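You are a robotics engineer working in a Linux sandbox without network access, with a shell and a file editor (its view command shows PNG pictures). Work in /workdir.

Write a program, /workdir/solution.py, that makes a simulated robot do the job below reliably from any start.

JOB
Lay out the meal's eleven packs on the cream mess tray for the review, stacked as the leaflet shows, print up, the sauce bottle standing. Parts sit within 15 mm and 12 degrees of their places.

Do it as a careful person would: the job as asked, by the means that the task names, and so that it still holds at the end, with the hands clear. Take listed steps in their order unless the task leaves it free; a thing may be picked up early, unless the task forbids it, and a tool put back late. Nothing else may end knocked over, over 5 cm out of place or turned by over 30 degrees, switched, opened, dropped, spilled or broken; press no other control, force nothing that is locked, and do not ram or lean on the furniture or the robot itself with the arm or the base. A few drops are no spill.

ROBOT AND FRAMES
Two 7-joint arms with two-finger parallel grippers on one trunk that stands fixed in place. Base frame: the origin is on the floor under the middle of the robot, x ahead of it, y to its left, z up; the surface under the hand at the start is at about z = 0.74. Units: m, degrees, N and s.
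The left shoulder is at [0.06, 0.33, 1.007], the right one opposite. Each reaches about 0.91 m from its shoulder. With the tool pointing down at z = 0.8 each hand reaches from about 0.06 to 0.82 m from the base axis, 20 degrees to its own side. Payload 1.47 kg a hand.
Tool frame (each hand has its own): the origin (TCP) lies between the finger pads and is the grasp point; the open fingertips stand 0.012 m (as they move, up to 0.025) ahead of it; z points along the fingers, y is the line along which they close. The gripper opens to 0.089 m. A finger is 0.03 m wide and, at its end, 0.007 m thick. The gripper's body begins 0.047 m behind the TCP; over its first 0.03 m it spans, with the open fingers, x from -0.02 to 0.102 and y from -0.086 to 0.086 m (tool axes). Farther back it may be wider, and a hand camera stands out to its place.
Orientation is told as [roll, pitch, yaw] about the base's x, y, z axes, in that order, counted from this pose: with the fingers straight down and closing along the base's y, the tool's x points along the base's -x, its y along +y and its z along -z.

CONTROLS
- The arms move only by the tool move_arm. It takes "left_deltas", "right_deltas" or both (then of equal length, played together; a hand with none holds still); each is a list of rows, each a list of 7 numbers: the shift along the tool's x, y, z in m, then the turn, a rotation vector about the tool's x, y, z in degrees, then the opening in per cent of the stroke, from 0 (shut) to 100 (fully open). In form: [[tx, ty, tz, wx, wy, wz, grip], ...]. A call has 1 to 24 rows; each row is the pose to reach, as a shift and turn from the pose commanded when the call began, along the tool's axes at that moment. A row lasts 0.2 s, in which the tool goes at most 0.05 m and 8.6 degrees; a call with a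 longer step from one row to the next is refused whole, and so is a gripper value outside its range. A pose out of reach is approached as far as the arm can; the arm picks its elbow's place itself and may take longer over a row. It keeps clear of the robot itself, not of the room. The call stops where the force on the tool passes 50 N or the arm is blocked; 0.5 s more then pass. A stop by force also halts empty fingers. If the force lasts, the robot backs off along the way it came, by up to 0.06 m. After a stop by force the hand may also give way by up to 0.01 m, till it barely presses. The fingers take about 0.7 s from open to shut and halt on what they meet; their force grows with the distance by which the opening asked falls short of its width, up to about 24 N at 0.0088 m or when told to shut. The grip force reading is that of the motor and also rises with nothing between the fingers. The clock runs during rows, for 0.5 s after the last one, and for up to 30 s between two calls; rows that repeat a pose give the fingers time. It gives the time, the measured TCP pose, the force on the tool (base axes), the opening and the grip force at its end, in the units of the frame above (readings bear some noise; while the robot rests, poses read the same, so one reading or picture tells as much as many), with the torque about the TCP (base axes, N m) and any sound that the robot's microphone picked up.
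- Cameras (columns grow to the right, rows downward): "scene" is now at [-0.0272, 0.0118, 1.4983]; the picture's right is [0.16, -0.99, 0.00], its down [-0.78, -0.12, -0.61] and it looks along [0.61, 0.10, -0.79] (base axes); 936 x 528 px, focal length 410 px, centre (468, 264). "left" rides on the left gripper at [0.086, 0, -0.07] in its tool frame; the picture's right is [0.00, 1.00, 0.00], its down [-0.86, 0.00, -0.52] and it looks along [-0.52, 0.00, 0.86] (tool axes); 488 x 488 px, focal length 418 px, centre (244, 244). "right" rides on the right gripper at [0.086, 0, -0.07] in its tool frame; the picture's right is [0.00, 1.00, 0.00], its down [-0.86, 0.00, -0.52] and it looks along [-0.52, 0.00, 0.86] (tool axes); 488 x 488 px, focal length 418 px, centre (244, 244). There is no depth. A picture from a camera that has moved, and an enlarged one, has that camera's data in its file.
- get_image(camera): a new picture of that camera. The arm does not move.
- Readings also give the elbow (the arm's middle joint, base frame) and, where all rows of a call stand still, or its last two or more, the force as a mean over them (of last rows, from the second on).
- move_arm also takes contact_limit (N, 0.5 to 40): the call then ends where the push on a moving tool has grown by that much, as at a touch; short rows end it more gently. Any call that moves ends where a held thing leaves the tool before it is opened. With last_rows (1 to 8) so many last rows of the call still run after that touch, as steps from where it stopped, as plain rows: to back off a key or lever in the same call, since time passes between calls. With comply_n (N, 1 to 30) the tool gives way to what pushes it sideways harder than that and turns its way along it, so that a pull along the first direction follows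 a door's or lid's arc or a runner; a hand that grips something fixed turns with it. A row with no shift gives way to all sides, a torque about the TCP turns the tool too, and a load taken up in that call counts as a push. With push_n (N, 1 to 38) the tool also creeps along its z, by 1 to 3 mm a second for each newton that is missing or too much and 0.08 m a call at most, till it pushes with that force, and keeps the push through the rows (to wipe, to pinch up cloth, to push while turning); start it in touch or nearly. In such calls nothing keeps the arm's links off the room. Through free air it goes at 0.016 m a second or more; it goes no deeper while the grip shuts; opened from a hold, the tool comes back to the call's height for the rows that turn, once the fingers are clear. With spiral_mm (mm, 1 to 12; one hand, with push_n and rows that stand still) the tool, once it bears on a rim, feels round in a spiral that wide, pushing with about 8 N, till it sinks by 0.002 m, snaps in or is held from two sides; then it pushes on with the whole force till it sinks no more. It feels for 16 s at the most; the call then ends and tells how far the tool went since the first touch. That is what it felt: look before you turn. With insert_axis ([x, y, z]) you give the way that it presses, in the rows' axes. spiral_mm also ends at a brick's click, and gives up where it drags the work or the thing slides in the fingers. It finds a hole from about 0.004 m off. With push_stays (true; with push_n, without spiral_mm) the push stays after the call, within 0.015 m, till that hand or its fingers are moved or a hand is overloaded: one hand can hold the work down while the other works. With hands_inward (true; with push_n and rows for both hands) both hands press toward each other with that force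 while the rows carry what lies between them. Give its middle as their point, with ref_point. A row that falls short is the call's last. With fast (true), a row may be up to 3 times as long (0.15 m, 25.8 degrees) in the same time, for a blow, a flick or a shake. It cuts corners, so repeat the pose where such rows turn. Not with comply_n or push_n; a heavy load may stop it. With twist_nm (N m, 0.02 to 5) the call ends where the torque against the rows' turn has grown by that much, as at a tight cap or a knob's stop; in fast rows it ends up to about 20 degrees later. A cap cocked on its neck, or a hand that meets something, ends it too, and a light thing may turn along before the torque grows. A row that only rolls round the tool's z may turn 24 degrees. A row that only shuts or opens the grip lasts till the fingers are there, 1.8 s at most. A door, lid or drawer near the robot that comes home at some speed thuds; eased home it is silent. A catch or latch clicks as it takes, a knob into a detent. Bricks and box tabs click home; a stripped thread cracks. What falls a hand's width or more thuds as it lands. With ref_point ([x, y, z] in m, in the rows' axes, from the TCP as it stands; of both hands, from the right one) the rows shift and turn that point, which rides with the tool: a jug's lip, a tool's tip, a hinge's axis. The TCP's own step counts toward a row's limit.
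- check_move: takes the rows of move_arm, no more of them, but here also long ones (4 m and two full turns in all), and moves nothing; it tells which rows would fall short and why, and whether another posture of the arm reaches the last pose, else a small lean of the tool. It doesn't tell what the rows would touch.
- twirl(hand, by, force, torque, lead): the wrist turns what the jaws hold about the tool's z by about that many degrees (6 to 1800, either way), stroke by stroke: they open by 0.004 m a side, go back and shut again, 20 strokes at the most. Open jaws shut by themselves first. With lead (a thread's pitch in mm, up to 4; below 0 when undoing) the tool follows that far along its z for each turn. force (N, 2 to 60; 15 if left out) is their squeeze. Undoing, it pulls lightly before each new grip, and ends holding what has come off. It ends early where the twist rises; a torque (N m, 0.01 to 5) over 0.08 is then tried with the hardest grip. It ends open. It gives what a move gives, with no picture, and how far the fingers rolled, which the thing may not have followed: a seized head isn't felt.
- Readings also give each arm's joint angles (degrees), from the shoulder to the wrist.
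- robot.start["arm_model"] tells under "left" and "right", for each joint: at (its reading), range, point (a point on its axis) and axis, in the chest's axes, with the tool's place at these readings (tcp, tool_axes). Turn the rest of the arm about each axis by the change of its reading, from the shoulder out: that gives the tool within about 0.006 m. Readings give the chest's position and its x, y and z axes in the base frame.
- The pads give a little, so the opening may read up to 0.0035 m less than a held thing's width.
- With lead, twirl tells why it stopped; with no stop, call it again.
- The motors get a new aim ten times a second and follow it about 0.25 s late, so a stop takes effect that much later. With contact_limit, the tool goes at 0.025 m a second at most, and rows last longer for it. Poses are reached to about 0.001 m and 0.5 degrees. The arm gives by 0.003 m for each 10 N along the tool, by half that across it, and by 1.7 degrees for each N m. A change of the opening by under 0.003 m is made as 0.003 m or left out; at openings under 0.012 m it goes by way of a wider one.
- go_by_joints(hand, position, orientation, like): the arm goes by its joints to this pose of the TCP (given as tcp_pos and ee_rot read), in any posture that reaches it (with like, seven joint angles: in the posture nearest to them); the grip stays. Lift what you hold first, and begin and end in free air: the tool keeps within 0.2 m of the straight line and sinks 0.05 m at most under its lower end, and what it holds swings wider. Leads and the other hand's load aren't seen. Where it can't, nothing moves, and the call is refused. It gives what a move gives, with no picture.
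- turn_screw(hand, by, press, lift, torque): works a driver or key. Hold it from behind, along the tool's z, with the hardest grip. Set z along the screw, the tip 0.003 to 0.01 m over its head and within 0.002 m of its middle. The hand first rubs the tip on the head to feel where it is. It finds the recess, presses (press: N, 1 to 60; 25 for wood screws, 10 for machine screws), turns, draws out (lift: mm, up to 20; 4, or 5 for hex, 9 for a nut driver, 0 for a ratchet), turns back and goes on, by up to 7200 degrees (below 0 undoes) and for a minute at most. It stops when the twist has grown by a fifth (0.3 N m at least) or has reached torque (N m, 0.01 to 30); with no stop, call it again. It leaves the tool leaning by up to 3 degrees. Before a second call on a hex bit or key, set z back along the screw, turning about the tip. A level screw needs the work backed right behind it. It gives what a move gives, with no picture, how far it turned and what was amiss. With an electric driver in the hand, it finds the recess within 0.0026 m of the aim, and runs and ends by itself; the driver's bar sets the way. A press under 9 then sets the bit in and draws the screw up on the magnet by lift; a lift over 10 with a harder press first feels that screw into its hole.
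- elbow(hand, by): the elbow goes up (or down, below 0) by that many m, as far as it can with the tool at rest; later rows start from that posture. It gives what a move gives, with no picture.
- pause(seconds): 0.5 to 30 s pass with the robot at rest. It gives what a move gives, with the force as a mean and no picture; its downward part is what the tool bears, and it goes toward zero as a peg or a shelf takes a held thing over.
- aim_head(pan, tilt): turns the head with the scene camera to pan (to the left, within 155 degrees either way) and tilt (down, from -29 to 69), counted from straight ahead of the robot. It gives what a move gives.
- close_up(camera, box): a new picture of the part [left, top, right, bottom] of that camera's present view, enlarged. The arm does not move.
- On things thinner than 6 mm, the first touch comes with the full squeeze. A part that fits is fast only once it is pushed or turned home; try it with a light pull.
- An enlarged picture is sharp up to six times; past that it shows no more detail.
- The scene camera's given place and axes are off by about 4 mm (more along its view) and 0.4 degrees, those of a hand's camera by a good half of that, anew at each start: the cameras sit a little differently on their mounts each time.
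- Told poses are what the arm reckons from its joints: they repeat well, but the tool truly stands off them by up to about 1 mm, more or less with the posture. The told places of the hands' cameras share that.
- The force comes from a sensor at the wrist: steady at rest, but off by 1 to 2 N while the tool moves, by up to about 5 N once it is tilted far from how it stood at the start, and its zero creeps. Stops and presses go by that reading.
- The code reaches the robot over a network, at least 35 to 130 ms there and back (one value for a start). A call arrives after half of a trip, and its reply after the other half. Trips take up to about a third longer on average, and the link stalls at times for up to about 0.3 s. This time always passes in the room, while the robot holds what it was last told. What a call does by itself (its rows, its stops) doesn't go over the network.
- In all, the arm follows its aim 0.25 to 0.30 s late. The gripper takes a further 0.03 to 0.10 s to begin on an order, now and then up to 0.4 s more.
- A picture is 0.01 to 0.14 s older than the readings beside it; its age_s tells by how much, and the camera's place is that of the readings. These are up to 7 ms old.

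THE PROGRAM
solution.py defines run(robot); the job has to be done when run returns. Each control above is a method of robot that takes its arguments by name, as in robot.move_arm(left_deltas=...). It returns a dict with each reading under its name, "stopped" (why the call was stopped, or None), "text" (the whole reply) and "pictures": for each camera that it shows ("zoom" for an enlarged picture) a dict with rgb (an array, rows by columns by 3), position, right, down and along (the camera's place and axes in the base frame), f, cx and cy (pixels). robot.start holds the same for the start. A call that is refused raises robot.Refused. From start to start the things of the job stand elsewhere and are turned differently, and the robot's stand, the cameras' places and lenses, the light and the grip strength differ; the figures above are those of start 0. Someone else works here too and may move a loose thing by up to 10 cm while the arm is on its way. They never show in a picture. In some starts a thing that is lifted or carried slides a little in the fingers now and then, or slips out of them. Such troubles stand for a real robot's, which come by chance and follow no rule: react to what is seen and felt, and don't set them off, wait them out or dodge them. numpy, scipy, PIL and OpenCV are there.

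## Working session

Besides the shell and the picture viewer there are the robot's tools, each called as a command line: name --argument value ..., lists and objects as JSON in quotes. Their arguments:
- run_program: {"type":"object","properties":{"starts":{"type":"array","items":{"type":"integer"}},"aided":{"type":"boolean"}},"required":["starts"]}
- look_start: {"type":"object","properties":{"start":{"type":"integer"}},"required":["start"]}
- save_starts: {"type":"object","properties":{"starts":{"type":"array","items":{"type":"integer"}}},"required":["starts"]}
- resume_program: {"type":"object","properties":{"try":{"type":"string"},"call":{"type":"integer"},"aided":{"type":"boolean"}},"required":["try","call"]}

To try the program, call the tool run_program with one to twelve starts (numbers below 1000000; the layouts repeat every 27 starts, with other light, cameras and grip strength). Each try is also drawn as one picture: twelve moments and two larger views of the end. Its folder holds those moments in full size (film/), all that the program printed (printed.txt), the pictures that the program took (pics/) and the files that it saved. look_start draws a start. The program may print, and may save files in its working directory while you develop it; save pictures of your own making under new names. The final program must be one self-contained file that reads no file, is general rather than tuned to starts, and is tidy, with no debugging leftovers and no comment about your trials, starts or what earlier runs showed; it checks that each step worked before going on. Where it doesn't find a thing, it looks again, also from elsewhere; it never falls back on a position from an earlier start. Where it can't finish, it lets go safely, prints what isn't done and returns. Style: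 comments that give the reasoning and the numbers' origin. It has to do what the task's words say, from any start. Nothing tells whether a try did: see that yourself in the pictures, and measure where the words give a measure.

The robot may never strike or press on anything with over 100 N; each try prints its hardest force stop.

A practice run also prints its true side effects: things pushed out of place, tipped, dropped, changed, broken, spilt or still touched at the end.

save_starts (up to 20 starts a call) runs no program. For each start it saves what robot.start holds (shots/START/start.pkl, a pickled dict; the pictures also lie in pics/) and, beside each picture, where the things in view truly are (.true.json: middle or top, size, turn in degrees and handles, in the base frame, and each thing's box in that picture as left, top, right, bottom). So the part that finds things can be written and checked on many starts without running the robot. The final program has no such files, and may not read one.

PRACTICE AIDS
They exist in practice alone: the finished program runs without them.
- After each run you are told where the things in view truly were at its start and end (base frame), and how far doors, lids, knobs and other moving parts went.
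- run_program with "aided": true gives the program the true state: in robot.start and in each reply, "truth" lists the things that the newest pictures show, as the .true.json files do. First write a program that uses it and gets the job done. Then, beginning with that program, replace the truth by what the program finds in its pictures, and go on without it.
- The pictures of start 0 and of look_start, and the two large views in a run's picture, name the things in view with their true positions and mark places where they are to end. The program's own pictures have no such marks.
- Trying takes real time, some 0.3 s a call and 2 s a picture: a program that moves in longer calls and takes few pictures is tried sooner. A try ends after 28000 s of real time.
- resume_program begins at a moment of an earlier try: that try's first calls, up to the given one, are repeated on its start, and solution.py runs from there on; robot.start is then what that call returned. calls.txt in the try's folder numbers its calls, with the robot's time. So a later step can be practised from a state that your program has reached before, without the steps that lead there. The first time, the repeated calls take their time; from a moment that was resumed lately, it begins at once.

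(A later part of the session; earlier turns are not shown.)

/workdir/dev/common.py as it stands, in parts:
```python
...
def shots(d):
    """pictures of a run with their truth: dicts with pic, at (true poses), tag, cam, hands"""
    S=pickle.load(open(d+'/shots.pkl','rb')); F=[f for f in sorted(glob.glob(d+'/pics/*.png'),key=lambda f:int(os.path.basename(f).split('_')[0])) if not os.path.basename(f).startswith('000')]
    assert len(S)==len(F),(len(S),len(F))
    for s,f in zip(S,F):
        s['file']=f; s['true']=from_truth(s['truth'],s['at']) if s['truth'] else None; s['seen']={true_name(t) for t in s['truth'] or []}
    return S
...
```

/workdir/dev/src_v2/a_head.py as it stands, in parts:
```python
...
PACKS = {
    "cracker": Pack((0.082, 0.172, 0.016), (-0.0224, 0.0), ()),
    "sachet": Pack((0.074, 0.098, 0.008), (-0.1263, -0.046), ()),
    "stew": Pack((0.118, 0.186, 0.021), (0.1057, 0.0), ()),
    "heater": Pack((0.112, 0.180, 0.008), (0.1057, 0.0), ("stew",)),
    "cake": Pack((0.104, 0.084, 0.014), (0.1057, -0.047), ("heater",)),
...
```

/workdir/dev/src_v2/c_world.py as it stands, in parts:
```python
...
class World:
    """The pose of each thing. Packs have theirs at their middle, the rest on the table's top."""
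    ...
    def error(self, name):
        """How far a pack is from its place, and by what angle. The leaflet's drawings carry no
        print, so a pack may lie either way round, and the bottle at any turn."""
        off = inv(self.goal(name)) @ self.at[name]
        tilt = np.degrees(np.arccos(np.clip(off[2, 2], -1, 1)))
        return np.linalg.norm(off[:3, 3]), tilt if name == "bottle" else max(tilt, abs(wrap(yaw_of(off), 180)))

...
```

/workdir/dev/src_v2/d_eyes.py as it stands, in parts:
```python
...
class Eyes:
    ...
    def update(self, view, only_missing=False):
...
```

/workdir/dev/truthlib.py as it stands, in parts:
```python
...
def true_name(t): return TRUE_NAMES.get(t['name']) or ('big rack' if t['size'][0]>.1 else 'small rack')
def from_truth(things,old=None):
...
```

```bash
cd /workdir; ls runs/020_start105 runs/020_start105/film | head -40; cat dev/truthlib.py; grep -h SPENT runs/020_*/log.txt
```

```text
runs/020_start105:
calls.txt
film
film.png
log.txt
pics
printed.txt
shots.pkl
solution.py

runs/020_start105/film:
00_0s.png
01_29s.png
02_55s.png
03_79s.png
04_106s.png
05_134s.png
06_161s.png
07_202s.png
08_254s.png
09_315s.png
10_392s.png
11_467s.png
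TRUE_NAMES={'mess tray':'tray','stew carton':'stew','heater sleeve':'heater','raisin pouch':'raisins','cake pouch':'cake','sundries pack':'sundries','cracker pouch':'cracker','jam pouch':'jam','mint roll':'mints','orange drink sachet':'sachet','match box':'matches','mini sauce bottle':'bottle','layout leaflet':'leaflet'}
def true_name(t): return TRUE_NAMES.get(t['name']) or ('big rack' if t['size'][0]>.1 else 'small rack')
def from_truth(things,old=None):
    T={true_name(t):t for t in things}; at=dict(old or {})
    for n,t in T.items():
        x,y,z=t['centre']
        if n=='tray': at[n]=level(x,y,TABLE,t['yaw'])
        elif n in RACKS: at[n]=level(x,y,TABLE,t['yaw']+(180 if n=='big rack' else 0))
    for rn,rack in RACKS.items():
        first=list(rack.slots)[0]
        if rn not in at and first in T:
            at[rn]=level(*T[first]['centre'][:2],TABLE,T[first]['yaw']+(180 if rn=='big rack' else 0))@pose((-rack.slots[first][0],0,0))
    for n,t in T.items():
        if n not in PACKS: continue
        rn=[r for r in RACKS if n in RACKS[r].slots]
        if rn and t['tilt']>80 and t['tilt']<100 and rn[0] in at:
            at[n]=pose(t['centre'],(at[rn[0]]@slot_pose(rn[0],n))[:3,:3])
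        else: at[n]=level(*t['centre'],t['yaw'])@turn(Y,t['tilt'] if t['tilt']>60 else 0)
    return at
242 t422.4 SPENT {'go_by_joints': 182, 'aim_head': 1, 'get_image': 24, 'close_up': 47, 'move_arm': 333} total 631
251 t435.1 SPENT {'go_by_joints': 213, 'aim_head': 1, 'get_image': 23, 'close_up': 47, 'move_arm': 332} total 667
259 t460.4 SPENT {'go_by_joints': 204, 'aim_head': 2, 'get_image': 27, 'close_up': 53, 'move_arm': 365} total 701
257 t466.6 SPENT {'go_by_joints': 232, 'aim_head': 2, 'get_image': 25, 'close_up': 46, 'move_arm': 336} total 693
244 t398.6 SPENT {'go_by_joints': 172, 'aim_head': 1, 'get_image': 38, 'close_up': 70, 'move_arm': 319} total 656
227 t398.9 SPENT {'go_by_joints': 170, 'aim_head': 2, 'get_image': 23, 'close_up': 45, 'move_arm': 317} total 604
224 t376.1 SPENT {'go_by_joints': 175, 'aim_head': 1, 'get_image': 21, 'close_up': 43, 'move_arm': 284} total 565
235 t430.2 SPENT {'go_by_joints': 231, 'aim_head': 1, 'get_image': 23, 'close_up': 50, 'move_arm': 314} total 662
251 t431.8 SPENT {'go_by_joints': 191, 'aim_head': 2, 'get_image': 26, 'close_up': 52, 'move_arm': 346} total 666
247 t410.4 SPENT {'go_by_joints': 208, 'aim_head': 1, 'get_image': 22, 'close_up': 48, 'move_arm': 320} total 648
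```

View /workdir/runs/020_start105/film.png

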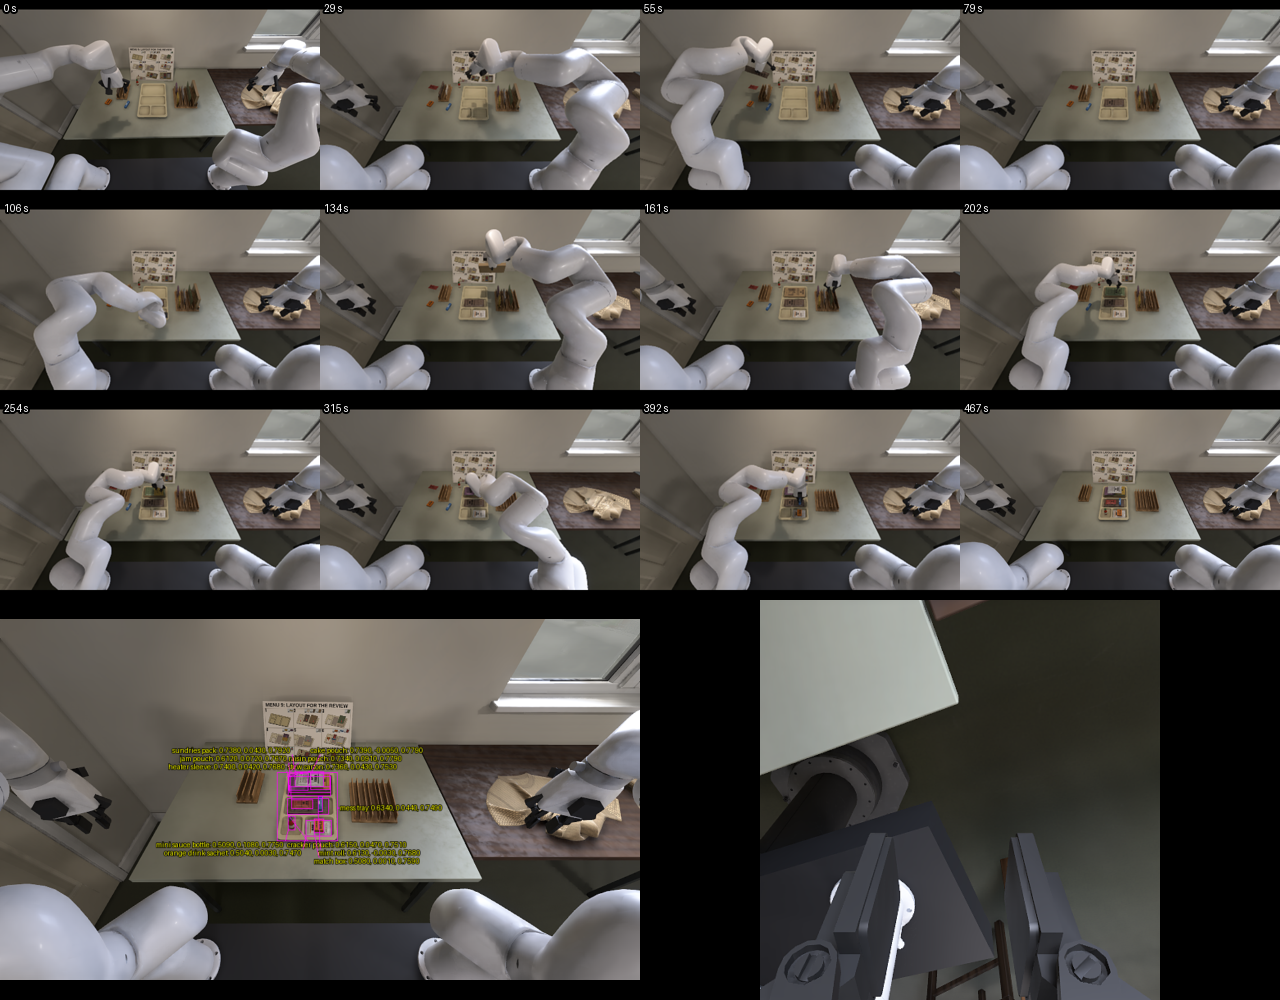

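```bash
cd /workdir/dev; cat common.py | head -60; cat > t_judge.py <<'E'
# judge aided runs by the last truth in shots.pkl
import sys,glob,pickle
from common import *
for d in sorted(sum([glob.glob('/workdir/runs/'+a) for a in sys.argv[1:]],[])):
    S=pickle.load(open(d+'/shots.pkl','rb')); at={}; raw={}
    for s in S:
        if s['truth']:
            at=from_truth(s['truth'],at); raw.update({true_name(t):t for t in s['truth']})
    w=World(); w.at=at
    e={n:w.error(n) for n in PACKS}; wd=max(e,key=lambda n:e[n][0]); wa=max(e,key=lambda n:e[n][1]); wt=max(PACKS,key=lambda n:raw[n]['tilt'])
    print(d.split('/')[-1],'worst %s %.1f mm, %s %.1f deg, tilt %s %.0f'%(wd,e[wd][0]*1e3,wa,e[wa][1],wt,raw[wt]['tilt']))
E
python3 t_judge.py '020_*'; grep -h -i -E "SETBACK|sound|heard|REFUSED" ../runs/020_*/log.txt | head -20
```

```text
import pickle,time,sys,json,glob,os
for f in sorted(glob.glob('/workdir/dev/src/*.py')): exec(compile(open(f).read(),f,'exec'))
exec(open('/workdir/dev/truthlib.py').read())
np.set_printoptions(precision=3,suppress=True,linewidth=170)
class Rb: pass
def layout(s):
    r=Rb(); r.start=pickle.load(open(f'/workdir/shots/{s}/start.pkl','rb'))
    T=[]
    for c in ['scene','left','right']: T+=json.load(open(f'/workdir/shots/{s}/pics/000_{c}.true.json'))['things']
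    w=World(); w.at=from_truth(T); g=json.load(open('/workdir/dev/leaflets.json'))[str(s%27)]; w.at['leaflet']=level(g[0],g[1],TABLE,g[2])
    return r,w
def loadpic(p):
    d=json.load(open(p[:-4]+'.json')); d['rgb']=cv2.imread(p)[...,::-1].copy(); return d
def proj(pic,P):
    cam=pose(pic['position'],np.array([pic['right'],pic['down'],pic['along']]).T)
    l=(np.asarray(P)-cam[:3,3])@cam[:3,:3]; return np.array([pic['cx'],pic['cy']])+pic['f']*l[...,:2]/l[...,2:]
def rectify(pic,T,z,w,h,k=4000):
    """image of the plane z (in frame T), x to the right, y up"""
    xs=(np.arange(int(w*k))+.5)/k-w/2; ys=h/2-(np.arange(int(h*k))+.5)/k
    P=np.stack([*np.meshgrid(xs,ys),np.full((len(ys),len(xs)),z)],-1)
    uv=proj(pic,carry(T,P)).astype(np.float32)-.5
    return cv2.remap(pic['rgb'],uv[...,0],uv[...,1],cv2.INTER_CUBIC)[...,::-1].copy()
def shots(d):
    """pictures of a run with their truth: dicts with pic, at (true poses), tag, cam, hands"""
    S=pickle.load(open(d+'/shots.pkl','rb')); F=[f for f in sorted(glob.glob(d+'/pics/*.png'),key=lambda f:int(os.path.basename(f).split('_')[0])) if not os.path.basename(f).startswith('000')]
    assert len(S)==len(F),(len(S),len(F))
    for s,f in zip(S,F):
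        s['file']=f; s['true']=from_truth(s['truth'],s['at']) if s['truth'] else None; s['seen']={true_name(t) for t in s['truth'] or []}
    return S
def mosaic(ims,cols,name='m',fx=1):
    h=max(i.shape[0] for i in ims); w=max(i.shape[1] for i in ims)
    ims=[cv2.copyMakeBorder(i,0,h-i.shape[0],0,w-i.shape[1],0) for i in ims]; ims+=[ims[0]*0]*(-len(ims)%cols)
    m=np.vstack([np.hstack(ims[i:i+cols]) for i in range(0,len(ims),cols)])
    cv2.imwrite(f'/workdir/dev/v/{name}.png',cv2.resize(m,None,fx=fx,fy=fx,interpolation=cv2.INTER_AREA))
class FA: pass
def fake_arm(s,side):
    a=FA(); p,r,w=s['hands'][side]; a.pose=pose(p,Rotation.from_euler('xyz',r,degrees=True).as_matrix()@TOOL_DOWN); a.width=w; return a
def overlay(pic,v,parts,gamma=.7,col=(0,255,255),im=None):
    h,w=v.light.shape; px=np.mgrid[:h,:w].reshape(2,-1)[::-1].T
    lab=cast(v.camera[:3,3],v.rays(px),v.fixed+parts)[1].reshape(h,w)
    if im is None: im=np.uint8(255*(pic['rgb'][...,::-1]/255)**gamma).copy()
    e=np.zeros((h,w),bool); e[1:]|=lab[1:]!=lab[:-1]; e[:,1:]|=lab[:,1:]!=lab[:,:-1]; im[e]=col; return im
020_start102 worst sachet 5.5 mm, stew 1.0 deg, tilt cracker 0
020_start103 worst cracker 5.4 mm, cracker 0.0 deg, tilt cracker 0
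020_start104 worst heater 3.8 mm, stew 1.0 deg, tilt cracker 0
020_start105 worst raisins 6.8 mm, stew 1.0 deg, tilt cracker 0
020_start106 worst sachet 4.3 mm, cracker 1.0 deg, tilt cracker 0
020_start107 worst sachet 5.9 mm, raisins 1.0 deg, tilt cracker 0
020_start121 worst cracker 6.3 mm, heater 1.0 deg, tilt cracker 0
020_start97 worst sachet 5.5 mm, sundries 1.0 deg, tilt cracker 0
020_start98 worst stew 8.8 mm, raisins 1.0 deg, tilt cracker 0
020_start99 worst stew 4.6 mm, cracker 1.0 deg, tilt cracker 0
24 t45.0   REFUSED go_by_joints it found no way there; nothing moved
211 t374.3 SETBACK the grip missed
183 t336.5 SETBACK the grip missed
24 t48.6   REFUSED go_by_joints it found no way there; nothing moved
204 t338.5 SETBACK the grip missed
25 t44.4   REFUSED go_by_joints it found no way there; nothing moved
```

```bash
cd /workdir; ls runs | tr '\n' ' '; echo; grep -H -i -E "SETBACK" runs/0*/log.txt | sed 's/runs.//;s/.log.txt//' | head -60
```

```text
003_start8 004_start0 005_start0 006_start0 007_start28 007_start29 007_start31 007_start35 007_start39 007_start46 007_start47 007_start50 008_start0 009_start0 010_start0 011_start0 012_start1 013_start1 013_start9 014_start1 015_start19 015_start5 015_start8 015_start9 016_start1 017_start32 017_start33 017_start38 017_start41 017_start58 017_start62 017_start73 017_start74 018_start32 018_start33 018_start38 018_start41 018_start58 018_start62 018_start73 018_start74 019_start81 019_start83 019_start84 019_start88 019_start91 019_start93 019_start94 019_start96 020_start102 020_start103 020_start104 020_start105 020_start106 020_start107 020_start121 020_start97 020_start98 020_start99 
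012_start1:14 t29.6 SETBACK no free path
012_start1:20 t43.5 SETBACK it has been moved
014_start1:196 t339.6 SETBACK the grip missed
014_start1:226 t392.1 SETBACK the arm fell short
015_start19:41 t69.6 SETBACK the arm fell short
015_start19:116 t196.0 SETBACK the arm fell short
015_start19:139 t221.6 SETBACK the arm fell short
015_start19:411 t423.8 SETBACK the arm fell short
015_start8:42 t69.5 SETBACK the arm fell short
015_start8:62 t104.1 SETBACK the arm fell short
015_start8:82 t140.2 SETBACK the arm fell short
015_start8:102 t174.6 SETBACK the arm fell short
015_start8:122 t210.2 SETBACK the arm fell short
015_start8:142 t245.0 SETBACK the arm fell short
015_start8:162 t281.1 SETBACK the arm fell short
015_start8:186 t318.0 SETBACK the arm fell short
015_start8:404 t657.4 SETBACK the fingers met something
015_start8:449 t723.4 SETBACK it has been moved
018_start32:242 t393.8 SETBACK stopped (left hand): the held thing left the tool; the commanded pose is now the measured one
018_start33:103 t157.9 SETBACK it found no way there; nothing moved
018_start33:124 t190.7 SETBACK it found no way there; nothing moved
018_start33:145 t220.3 SETBACK it found no way there; nothing moved
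018_start33:166 t250.1 SETBACK it found no way there; nothing moved
018_start33:187 t281.7 SETBACK it found no way there; nothing moved
018_start33:208 t312.4 SETBACK it found no way there; nothing moved
018_start33:229 t345.1 SETBACK it found no way there; nothing moved
018_start38:27 t43.8 SETBACK it found no way there; nothing moved
018_start38:45 t72.2 SETBACK it found no way there; nothing moved
018_start38:63 t102.1 SETBACK it found no way there; nothing moved
018_start38:81 t130.7 SETBACK it found no way there; nothing moved
018_start38:99 t159.1 SETBACK it found no way there; nothing moved
018_start38:117 t187.1 SETBACK it found no way there; nothing moved
018_start38:135 t216.9 SETBACK it found no way there; nothing moved
018_start38:153 t244.2 SETBACK it found no way there; nothing moved
018_start38:321 t520.8 SETBACK stopped in row 3 (left hand): the held thing left the tool; the commanded pose is now the measured one
018_start38:505 t781.6 SETBACK the fingers met something
018_start38:630 t959.8 SETBACK stopped in row 3 (right hand): the held thing left the tool; the commanded pose is now the measured one
018_start73:111 t181.6 SETBACK it found no way there; nothing moved
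018_start73:129 t211.9 SETBACK it found no way there; nothing moved
018_start73:147 t240.6 SETBACK it found no way there; nothing moved
018_start73:165 t268.1 SETBACK it found no way there; nothing moved
018_start73:232 t381.7 SETBACK it found no way there; nothing moved
018_start73:250 t410.0 SETBACK it found no way there; nothing moved
018_start73:268 t439.5 SETBACK it found no way there; nothing moved
018_start73:286 t466.9 SETBACK it found no way there; nothing moved
018_start73:304 t494.6 SETBACK it found no way there; nothing moved
018_start73:322 t522.4 SETBACK it found no way there; nothing moved
018_start73:340 t550.0 SETBACK it found no way there; nothing moved
018_start73:358 t580.6 SETBACK it found no way there; nothing moved
019_start83:176 t317.9 SETBACK the grip missed
019_start83:183 t329.2 SETBACK it has been moved
019_start94:147 t257.0 SETBACK it isn't where it was
020_start103:211 t374.3 SETBACK the grip missed
020_start104:183 t336.5 SETBACK the grip missed
020_start106:204 t338.5 SETBACK the grip missed
```

```bash
cd /workdir; cat dev/lint.py
```

```text
import ast,builtins,symtable,sys,re
src=open('/workdir/solution.py').read(); top=symtable.symtable(src,'s','exec')
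defined={s.get_name() for s in top.get_symbols() if s.is_assigned() or s.is_imported() or s.is_namespace()}|set(dir(builtins))
def walk(t):
    for s in t.get_symbols():
        if s.is_global() and s.is_referenced() and s.get_name() not in defined: print('UNDEFINED',s.get_name(),'in',t.get_name())
    for c in t.get_children(): walk(c)
walk(top)
tree=ast.parse(src)
attrs={n.attr for n in ast.walk(tree) if isinstance(n,ast.Attribute) and isinstance(n.ctx,ast.Store)}|{n.name for n in ast.walk(tree) if isinstance(n,ast.FunctionDef)}
for n in ast.walk(tree):
    if isinstance(n,ast.Attribute) and isinstance(n.value,ast.Name) and n.value.id in('self','arm','world','view') and n.attr not in attrs: print('ATTR?',n.value.id,n.attr,n.lineno)
if len(sys.argv)>1:
    for d in sorted(defined-set(dir(builtins))|{n.name for n in ast.walk(tree) if isinstance(n,ast.FunctionDef)}):
        if len(re.findall(r'\b'+d+r'\b',src))<2: print('unused',d)
    print('long lines',[i+1 for i,l in enumerate(src.split('\n')) if len(l)>120])
```

```bash
cd /workdir; grep -B12 -A22 "SETBACK stopped" runs/018_start32/log.txt | cut -c1-230; echo ------; grep -B8 -A10 "SETBACK stopped" runs/018_start38/log.txt | cut -c1-230
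```

```text
230 t377.7   swing l -> [0.61, 0.4313, 0.9925] [-3.6, 6.6, -167.4] w0.0472 j [-8, 11, -1, 100, -4, 62, 6] off 1 
231 t380.0   swing l -> [0.3211, 0.5591, 1.0399] [0.0, -0.1, -160.1] w0.0472 j [-40, -26, -1, 130, -1, 76, -21] off 2 
233 t380.0 RESULT matches(-0 -0 0/0)
233 t380.0 set_down mints left cost 0.3 grip 0.3 width 0.018
234 t382.8   move l 2  -> [0.3201, 0.5602, 1.04] [0.0, -0.1, -160.1] F[0.5, -0.7, 0.8] w0.0384 j [-40, -26, -1, 130, -1, 76, -21]  
235 t384.6   swing l -> [0.5574, 0.3207, 0.8271] [0.1, -0.3, 114.1] w0.0384 j [0, 16, 1, 121, -1, 43, -64] off 1 
237 t387.3   move l 4 {'contact_limit': 4} -> [0.5574, 0.3211, 0.7826] [-0.1, -0.1, 114.2] F[0.3, -0.3, 0.6] w0.0384 j [0, 22, 1, 122, -1, 36, -64]  
238 t388.8   move l 4 {'contact_limit': 3.0} -> [0.557, 0.321, 0.7677] [-0.1, -0.1, 114.2] F[0.2, -0.4, 0.5] w0.0384 j [0, 24, 1, 122, -1, 34, -64]  
239 t390.2   move l 2  -> [0.5569, 0.321, 0.7678] [-0.1, -0.1, 114.2] F[0.3, -0.5, 0.6] w0.018 j [0, 24, 1, 122, -1, 34, -64]  
240 t391.4   move l 3  -> [0.5565, 0.3213, 0.7974] [0.0, -0.1, 114.2] F[0.1, -0.2, 0.2] w0.018 j [0, 20, 1, 122, -1, 38, -64]  
241 t392.3   move l 1  -> [0.5565, 0.3214, 0.8171] [-0.1, -0.1, 114.2] F[-0.1, -0.5, -0.2] w0.018 j [0, 17, 1, 122, -1, 41, -64]  
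242 t393.8   swing l -> [0.5848, 0.2634, 0.876] [-0.5, 0.6, 130.3] w0.0 j [6, 16, 1, 112, 0, 51, -42] off 25 stopped (left hand): the held thing left the tool; the commanded pose is now the measured one
242 t393.8 SETBACK stopped (left hand): the held thing left the tool; the commanded pose is now the measured one
243 t395.2   move l 4  -> [0.5825, 0.2683, 0.9311] [-0.2, 0.1, 130.4] F[-0.1, -0.4, 0.6] w0.0 j [6, 12, 1, 108, 0, 60, -43]  
244 t397.1   swing l -> [0.3194, 0.5603, 1.0402] [0.2, 0.2, -160.0] w0.0 j [-40, -26, -1, 130, 0, 76, -21] off 1 
246 t397.1 RESULT mints(45 -239 -19/60)
246 t397.1 set_down mints left cost 0.3 grip 0.3 width 0.018
247 t399.1   move l 2  -> [0.3195, 0.5602, 1.0403] [0.1, 0.1, -160.1] F[0.0, -0.7, 0.6] w0.038 j [-40, -26, -1, 130, 0, 76, -21]  
248 t401.7   swing l -> [0.5727, 0.2953, 0.8279] [0.3, 0.1, 124.0] w0.038 j [3, 19, 1, 117, 0, 44, -52] off 1 
250 t405.2   move l 4 {'contact_limit': 4} -> [0.5735, 0.2944, 0.7827] [0.2, 0.1, 124.0] F[-0.2, -0.5, 0.6] w0.038 j [3, 24, 1, 118, 0, 38, -52]  
251 t406.6   move l 4 {'contact_limit': 3.0} -> [0.5734, 0.2943, 0.7681] [0.2, 0.1, 124.0] F[-0.1, -0.1, 0.7] w0.038 j [3, 26, 1, 118, 0, 36, -52]  
252 t408.0   move l 2  -> [0.5732, 0.2943, 0.7677] [0.2, 0.1, 124.0] F[0.0, -0.2, 0.7] w0.018 j [3, 26, 1, 118, 0, 36, -52]  
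253 t409.2   move l 3  -> [0.5724, 0.2942, 0.7972] [0.3, 0.1, 124.0] F[0.1, -0.1, 0.0] w0.018 j [3, 22, 1, 118, 0, 40, -52]  
254 t410.1   move l 1  -> [0.5729, 0.294, 0.8168] [0.3, 0.1, 124.0] F[0.2, -0.4, 0.2] w0.018 j [3, 20, 1, 117, 0, 43, -52]  
255 t411.7   swing l -> [0.5974, 0.1904, 0.9366] [0.0, -0.3, 153.9] w0.018 j [14, 18, 0, 99, 0, 63, -11] off 0 
256 t413.3   swing l -> [0.6353, 0.0586, 0.8465] [0.2, 0.1, -175.9] w0.018 j [26, 39, -1, 82, 1, 59, 29] off 1 
257 t413.3 HELD mints [-0.6  0.6 -0. ] tilt -0
258 t414.7   move l 3  -> [0.6347, 0.058, 0.8016] [0.2, 0.1, -175.9] F[0.3, -0.5, 0.3] w0.018 j [26, 42, -1, 84, 1, 54, 29]  
259 t416.7   move l 7 {'contact_limit': 1.5} -> [0.6349, 0.0582, 0.7864] [0.2, 0.1, -175.9] F[0.2, -0.6, 0.8] w0.018 j [26, 44, -1, 84, 1, 52, 29] stopped in row 7 (left hand): the force on the tool changed by as much as was asked
260 t417.9   move l 2  -> [0.6349, 0.0582, 0.7864] [0.2, 0.1, -175.9] F[0.2, -0.6, 0.5] w0.0288 j [26, 44, -1, 84, 1, 52, 29]  
261 t419.4   move l 4  -> [0.6348, 0.0583, 0.8467] [0.2, 0.1, -175.9] F[0.4, -0.6, 0.3] w0.0288 j [26, 39, -1, 82, 1, 59, 29]  
262 t421.6   swing l -> [0.3196, 0.5601, 1.0397] [0.0, 0.4, -159.8] w0.0288 j [-40, -26, -1, 130, 0, 76, -21] off 1 
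264 t421.6 RESULT mints(-0 0 0/0)
264 t421.6 set_down jam left cost 1.1 grip 1.1 width 0.050
265 t423.5   move l 2  -> [0.3199, 0.5599, 1.0398] [-0.1, 0.3, -159.9] F[0.5, -0.5, 0.5] w0.0696 j [-40, -26, -1, 130, -1, 76, -21]  
------
313 t507.8 set_down matches left cost 0.7 grip 0.6 width 0.036
314 t510.4   move l 2  -> [0.3198, 0.5602, 1.0402] [-0.1, 0.1, -160.0] F[-0.1, -0.2, 0.3] w0.0561 j [-40, -26, -2, 130, -1, 76, -21]  
315 t512.2   swing l -> [0.563, 0.5334, 0.9935] [-0.6, -0.6, 164.4] w0.0561 j [-22, 13, 0, 96, -1, 71, -37] off 1 
316 t513.8   swing l -> [0.7423, 0.3626, 0.8265] [0.2, 0.0, 129.1] w0.0561 j [-3, 52, 0, 62, 0, 66, -54] off 1 
318 t516.6   move l 4 {'contact_limit': 4} -> [0.7417, 0.3626, 0.7818] [0.2, 0.1, 129.2] F[-0.3, 0.0, 0.3] w0.0561 j [-3, 55, 0, 64, 0, 61, -54]  
319 t518.0   move l 4 {'contact_limit': 3.0} -> [0.7422, 0.3628, 0.7671] [0.2, 0.1, 129.2] F[-0.2, -0.2, 0.5] w0.0561 j [-3, 57, 0, 64, 0, 59, -54]  
320 t519.5   move l 2  -> [0.7423, 0.3628, 0.7672] [0.2, 0.1, 129.2] F[-0.3, -0.1, 0.4] w0.0352 j [-3, 57, 0, 64, 0, 59, -54]  
321 t520.8   move l 3  -> [0.7419, 0.3627, 0.7967] [0.2, 0.1, 129.2] F[-0.1, -0.3, 0.0] w0.0 j [-3, 54, 0, 64, 0, 62, -54] stopped in row 3 (left hand): the held thing left the tool; the commanded pose is now the measured one 
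321 t520.8 SETBACK stopped in row 3 (left hand): the held thing left the tool; the commanded pose is now the measured one
322 t522.3   move l 4  -> [0.7418, 0.3626, 0.857] [0.2, 0.1, 129.2] F[-0.3, -0.3, -0.1] w0.0 j [-3, 50, 0, 60, 0, 69, -54]  
323 t524.7   swing l -> [0.5605, 0.5333, 1.0067] [0.0, -0.2, 164.6] w0.0 j [-21, 12, -1, 95, 0, 73, -38] off 1 
324 t526.4   swing l -> [0.3203, 0.5601, 1.0393] [-0.1, 0.3, -160.1] w0.0 j [-40, -26, -2, 130, -1, 76, -21] off 2 
326 t526.4 RESULT matches(258 484 -11/38)
326 t526.4 set_down matches left cost 0.7 grip 0.6 width 0.036
327 t529.4   move l 2  -> [0.3196, 0.5599, 1.0403] [-0.1, 0.2, -160.2] F[0.1, -0.1, 0.4] w0.0563 j [-40, -26, -2, 130, -1, 76, -21]  
328 t531.1   swing l -> [0.5637, 0.5334, 0.9934] [-0.1, -0.6, 164.3] w0.0563 j [-22, 14, 0, 95, 0, 71, -38] off 1 
329 t532.7   swing l -> [0.7426, 0.3623, 0.8265] [0.2, 0.0, 128.9] w0.0563 j [-3, 52, 0, 62, 0, 66, -54] off 1 
331 t535.5   move l 4 {'contact_limit': 4} -> [0.7415, 0.3631, 0.7817] [0.0, 0.1, 129.0] F[-0.2, -0.1, 0.3] w0.0563 j [-3, 55, 0, 65, 0, 60, -54]  
332 t536.9   move l 4 {'contact_limit': 3.0} -> [0.7419, 0.3632, 0.7663] [0.0, 0.1, 129.0] F[-0.2, -0.3, 0.2] w0.0561 j [-3, 56, 0, 65, 0, 59, -54]  
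--
622 t946.3 set_down jam right cost 0.8 grip 0.8 width 0.050
623 t948.2   move r 2  -> [0.3203, -0.5599, 1.0403] [-0.1, 0.0, 160.2] F[0.0, -1.0, 0.0] w0.07 j [-40, -26, -2, 130, -1, 76, -21]  
624 t950.7   swing r -> [0.5218, -0.3497, 0.9582] [0.2, -0.2, -151.1] w0.07 j [-5, -1, 2, 119, 0, 62, -31] off 3 
625 t952.2   swing r -> [0.4975, -0.0029, 0.8276] [-0.3, 0.0, -102.1] w0.07 j [36, 24, 1, 109, 0, 47, -41] off 1 
627 t955.8   move r 4 {'contact_limit': 4} -> [0.4984, -0.0017, 0.7833] [-0.2, 0.2, -102.2] F[-0.2, -0.9, 0.2] w0.07 j [36, 29, 1, 110, 0, 41, -41]  
628 t957.2   move r 4 {'contact_limit': 3.0} -> [0.4989, -0.0018, 0.7689] [-0.2, 0.2, -102.2] F[-0.9, -1.5, 2.1] w0.07 j [36, 31, 1, 110, 0, 39, -41]  
629 t958.7   move r 2  -> [0.4999, 0.0008, 0.7748] [-0.3, 0.4, -101.9] F[-0.9, 0.8, 10.0] w0.0444 j [36, 30, 1, 109, 0, 40, -41]  
630 t959.8   move r 3  -> [0.498, -0.002, 0.798] [0.0, -0.1, -102.0] F[-0.4, -0.7, 0.0] w0.0 j [36, 27, 1, 110, -1, 43, -41] stopped in row 3 (right hand): the held thing left the tool; the commanded pose is now the measured one 
630 t959.8 SETBACK stopped in row 3 (right hand): the held thing left the tool; the commanded pose is now the measured one
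631 t961.3   move r 4  -> [0.4977, -0.0025, 0.8581] [0.1, 0.0, -102.0] F[-0.3, -0.8, 0.1] w0.0 j [35, 21, 2, 108, -1, 51, -40]  
632 t962.9   swing r -> [0.5182, -0.3501, 0.9721] [0.2, -0.1, -151.3] w0.0 j [3, -2, -5, 119, 0, 64, -31] off 6 
633 t964.6   swing r -> [0.3196, -0.5601, 1.0401] [-0.2, 0.1, 160.0] w0.0 j [-40, -26, -1, 130, 0, 76, -21] off 2 
634 t964.6 MOVED tray [0.007 0.    0.   ]
634 t964.6 MOVED stew [ 0.007 -0.001  0.   ]
634 t964.6 MOVED heater [0.007 0.    0.   ]
634 t964.6 MOVED raisins [0.008 0.    0.   ]
634 t964.6 MOVED cake [0.008 0.    0.   ]
634 t964.6 MOVED sundries [0.008 0.    0.   ]
634 t964.6 MOVED mints [0.007 0.001 0.   ]
```

```bash
cd /workdir/dev; cat t_first.py t_replay.py t_dry.py t_see.py; du -sh ../runs; df -h /workdir | tail -1
```

```text
"""global search on first pictures: run zooms, or saved starts"""
exec(open('/workdir/dev/common.py').read())
from multiprocessing import Pool
def work(d):
    if 'runs' in d:
        S=shots(d); full=loadpic(S[0]['file']); k=1 if S[1]['cam']=='zoom' else 3; pic=loadpic(S[k]['file']); true=dict(S[k]['true'])
    else:
        full=pic=loadpic(d+'/pics/000_scene.png'); T=[]
        for c in ['scene','left','right']: T+=json.load(open(f'{d}/pics/000_{c}.true.json'))['things']
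        true=from_truth(T)
    true.pop('leaflet',None)
    w=World(); e=Eyes(None,w); t0=time.time(); v=View(full); white=v.table_tint([]); e.find_leaflet(v)
    v=View(pic); v.balance(white); [e.find(v,n) for n in THINGS[1:] if n not in w.at]; out=[]
    sh=true['tray'][:3,3]-w.at['tray'][:3,3] if 'tray' in w.at else 0
    for n,T in true.items():
        if n not in w.at: out.append('MISSING '+n); continue
        U=w.at[n]; dd=np.linalg.norm(U[:3,3]+sh-T[:3,3])*1e3; o=inv(T)@U
        a=apart(T,U)[1] if n not in PACKS or abs(T[2,2])<.5 else max(np.degrees(np.arccos(np.clip(o[2,2],-1,1))),0 if n=='bottle' else abs(wrap(yaw_of(o),180)))
        if dd>8 or a>4: out.append('%s %.0f/%.0f'%(n,dd,a))
    if 'leaflet' not in w.at: out.append('NO LEAFLET')
    cv2.imwrite('/tmp/first_%s.png'%d.split('/')[-1],overlay(pic,v,shapes(w.at)))
    return d.split('/')[-1],np.round(sh*1e3)[:2] if np.ndim(sh) else None,white.round(2),out,'%.0fs'%(time.time()-t0)
if __name__=='__main__':
    ds=sum([sorted(glob.glob('/workdir/'+a)) for a in sys.argv[1:]],[])
    for r in Pool(2).imap(work,ds): print(*r,flush=True)
"""Replay each survey of recorded runs from the belief at that time; report the handled pack's fit and error."""
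exec(open('/workdir/dev/t_see.py').read().split("if __name__")[0])
from multiprocessing import Pool
def work(d):
    S=shots(d); res=[]
    for i,s in enumerate(S):
        tag=s['tag'].split()
        if s['cam']!='zoom' or not tag or not s['true'] or abs(s['hands']['left'][0][1])<.55 or abs(s['hands']['right'][0][1])<.55: continue
        n=tag[-1]; pic,v=view_of(s); v.balance(s['white']['scene']); w=World(); w.at=dict(s['at']); e=Eyes(None,w); e.view=lambda *a:v
        fits=[]; f0=v.fit
        def f(at,*a): fits.append((list(at)[0],f0(at,*a))); return fits[-1][1]
        v.fit=f; t0=time.time(); e.survey(n); true=s['true']; t=World(); t.at=true
        for k in PACKS:
            if k not in w.at: print(d[-11:],s['n'],'LOST',k); continue
            fs=[g for m,g in fits if m==k]
            if not fs or not w.on_tray(k): continue
            er=(inv(w.goal(k))@w.at[k])[:2,3]-(inv(t.goal(k))@true[k])[:2,3]
            res.append((k,k==n,fs[0].fit,fs[0].shown,*er*1e3,len(fs),time.time()-t0,d[-11:],s['n']))
    return res
if __name__=='__main__':
    R=sum(Pool(2).map(work,sorted(sum([glob.glob('/workdir/runs/'+a) for a in sys.argv[1:]],[]))),[])
    for h in (True,False):
      for k in PACKS:
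        rs=[r for r in R if r[0]==k and r[1]==h and r[3]>HIDDEN]
        if not rs: continue
        a=np.array([r[2:8] for r in rs]); e=np.hypot(a[:,2],a[:,3])
        print('%-9s %d %3d fit %.2f/%.2f err rms %.1f max %.1f'%(k,h,len(a),a[:,0].min(),a[:,0].mean(),np.sqrt((e**2).mean()),e.max()),rs[e.argmax()][-2:],'searches',(a[:,4]>1).sum(),'t %.1f'%a[:,5].mean())
"""Dry run of the whole job on a kinematic stand-in."""
exec(open('/workdir/dev/common.py').read())
import traceback
class Fake:
    Refused=KeyError
    def __init__(s,start): s.start=start; s.state=dict(start); s.calls=0; s.rows=0; s.arms=None; s.grip=.016; s.worst=999; s.k=None
    def put(s,h,T,q):
        o=s.state; o[h+'_tcp_pos']=list(T[:3,3]); o[h+'_ee_rot']=list(Rotation.from_matrix(T[:3,:3]@TOOL_DOWN).as_euler('xyz',degrees=True))
        o[h+'_joint angles']=list(q); o['stopped']=None; s.calls+=1; L=s.arms[h].limits
        s.worst=min(s.worst,np.minimum(q-L[:,0],L[:,1]-q).min()); return o
    def go_by_joints(s,hand,position,orientation,like):
        return s.put(hand,pose(position,Rotation.from_euler('xyz',orientation,degrees=True).as_matrix()@TOOL_DOWN),np.array(like))
    def move_arm(s,left_deltas=None,right_deltas=None,**kw):
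        h='left' if left_deltas else 'right'; rows=left_deltas or right_deltas; arm=s.arms[h]
        P=[arm.aim@pose(r[:3],Rotation.from_rotvec(r[3:6],degrees=True).as_matrix()) for r in rows]; s.rows+=len(rows)
        for A,B in zip([arm.aim]+P,P):
            d,a=apart(A,B); assert d<=.05 and a<=8.6,(d,a)
        q=arm.joints[None]
        for T in P[::-3][::-1]: q=arm.follow(q,T,steps=3)[0]
        o=s.put(h,P[-1],q[0]); w=rows[-1][6]*.00089; o[h+'_grip_width']=w if w>0 else s.grip
        o['stopped']='touch' if kw.get('contact_limit')==3.0 and s.k=='slide' else None
        return o
class Eyes:
    def __init__(s,*a): pass
    def missing(s): return []
    def hand_view(s,a): return None
    def __getattr__(s,k): return lambda *a,**k: True
def dry(s,jog=None):
    r,w=layout(s); f=Fake(r.start); job=Job(f); job.world.at.update(w.at); f.arms={a.side:a for a in job.arms}; out=[]
    if jog: jog(job.world)
    for k in ('lay','set_down','slide'):
        def g(name,plan,*a,k=k,fn=getattr(job,k)):
            f.k=k; f.grip=min(plan.grip.width,.085); out.append('%s%s%s%.1f'%(name[:2]+':','' if k in('lay','set_down') else k+'-',plan.arm.side[0],plan.cost)); return fn(name,plan,*a)
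        setattr(job,k,g)
    t0=time.time()
    try: job.run()
    except Exception: print(traceback.format_exc()[-600:])
    print(s,' '.join(out),f.calls,'%.0f'%f.worst,'%.0fs'%(time.time()-t0),flush=True)
if __name__=='__main__':
    for s in (map(int,sys.argv[1:]) if sys.argv[1:] else range(27)): dry(s)
"""t_see.py run n1 n2..: overlay of the program's belief after the picture of call n (next shot's 'at'), yellow; """
exec(open('/workdir/dev/common.py').read())
def view_of(s):
    pic=loadpic(s['file']); hand=s['cam'] in('left','right')
    v=View(pic,in_front=finger_shapes(fake_arm(s,s['cam']))) if hand else View(pic,s['shift'])
    return pic,v
if __name__=='__main__':
    d=glob.glob('/workdir/runs/'+sys.argv[1])[-1]; S=shots(d); ims=[]
    for n in map(int,sys.argv[2:]):
        i=min(range(len(S)),key=lambda i:abs(S[i]['n']-n)); s=S[i]; pic,v=view_of(s); print(s['n'],s['cam'],s['tag'])
        ims.append(overlay(pic,v,shapes(S[min(i+1,len(S)-1)]['at']),gamma=.8))
    mosaic(ims,2 if len(ims)<5 else 3,'m',1 if len(ims)<5 else .7)
1.3G	../runs
/dev/vda        252G  3.0G   79G   4% /
```

```bash
cd /workdir/dev; cat > t_mover.py <<'E'
from common import *
for d in sorted(glob.glob('/workdir/runs/019*')+glob.glob('/workdir/runs/02*')):
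    try: S=pickle.load(open(d+'/shots.pkl','rb'))
    except Exception: continue
    last={}
    for s in S:
        for t in s['truth'] or []:
            n=true_name(t); c=np.array(t['centre'])
            if n in last and np.linalg.norm(c-last[n][0])>.008 and abs(c[2]-last[n][0][2])<.001: 
                if not s['tag'].startswith('slide '+n): print(d[-12:],s['n'],s['cam'],s['tag'],n,np.round((c-last[n][0])*1e3),t['yaw']-last[n][1])
            last[n]=c,t['yaw']
E
python3 t_mover.py
```

```text
/019_start83 179 zoom set_down matches matches [56.  6.  0.] 4.0
020_start103 214 zoom set_down jam jam [ 61. -14.   0.] -1.0
020_start104 186 zoom set_down matches matches [75.  7.  0.] 2.0
020_start106 207 zoom set_down jam jam [70. 25.  0.] -1.0
```

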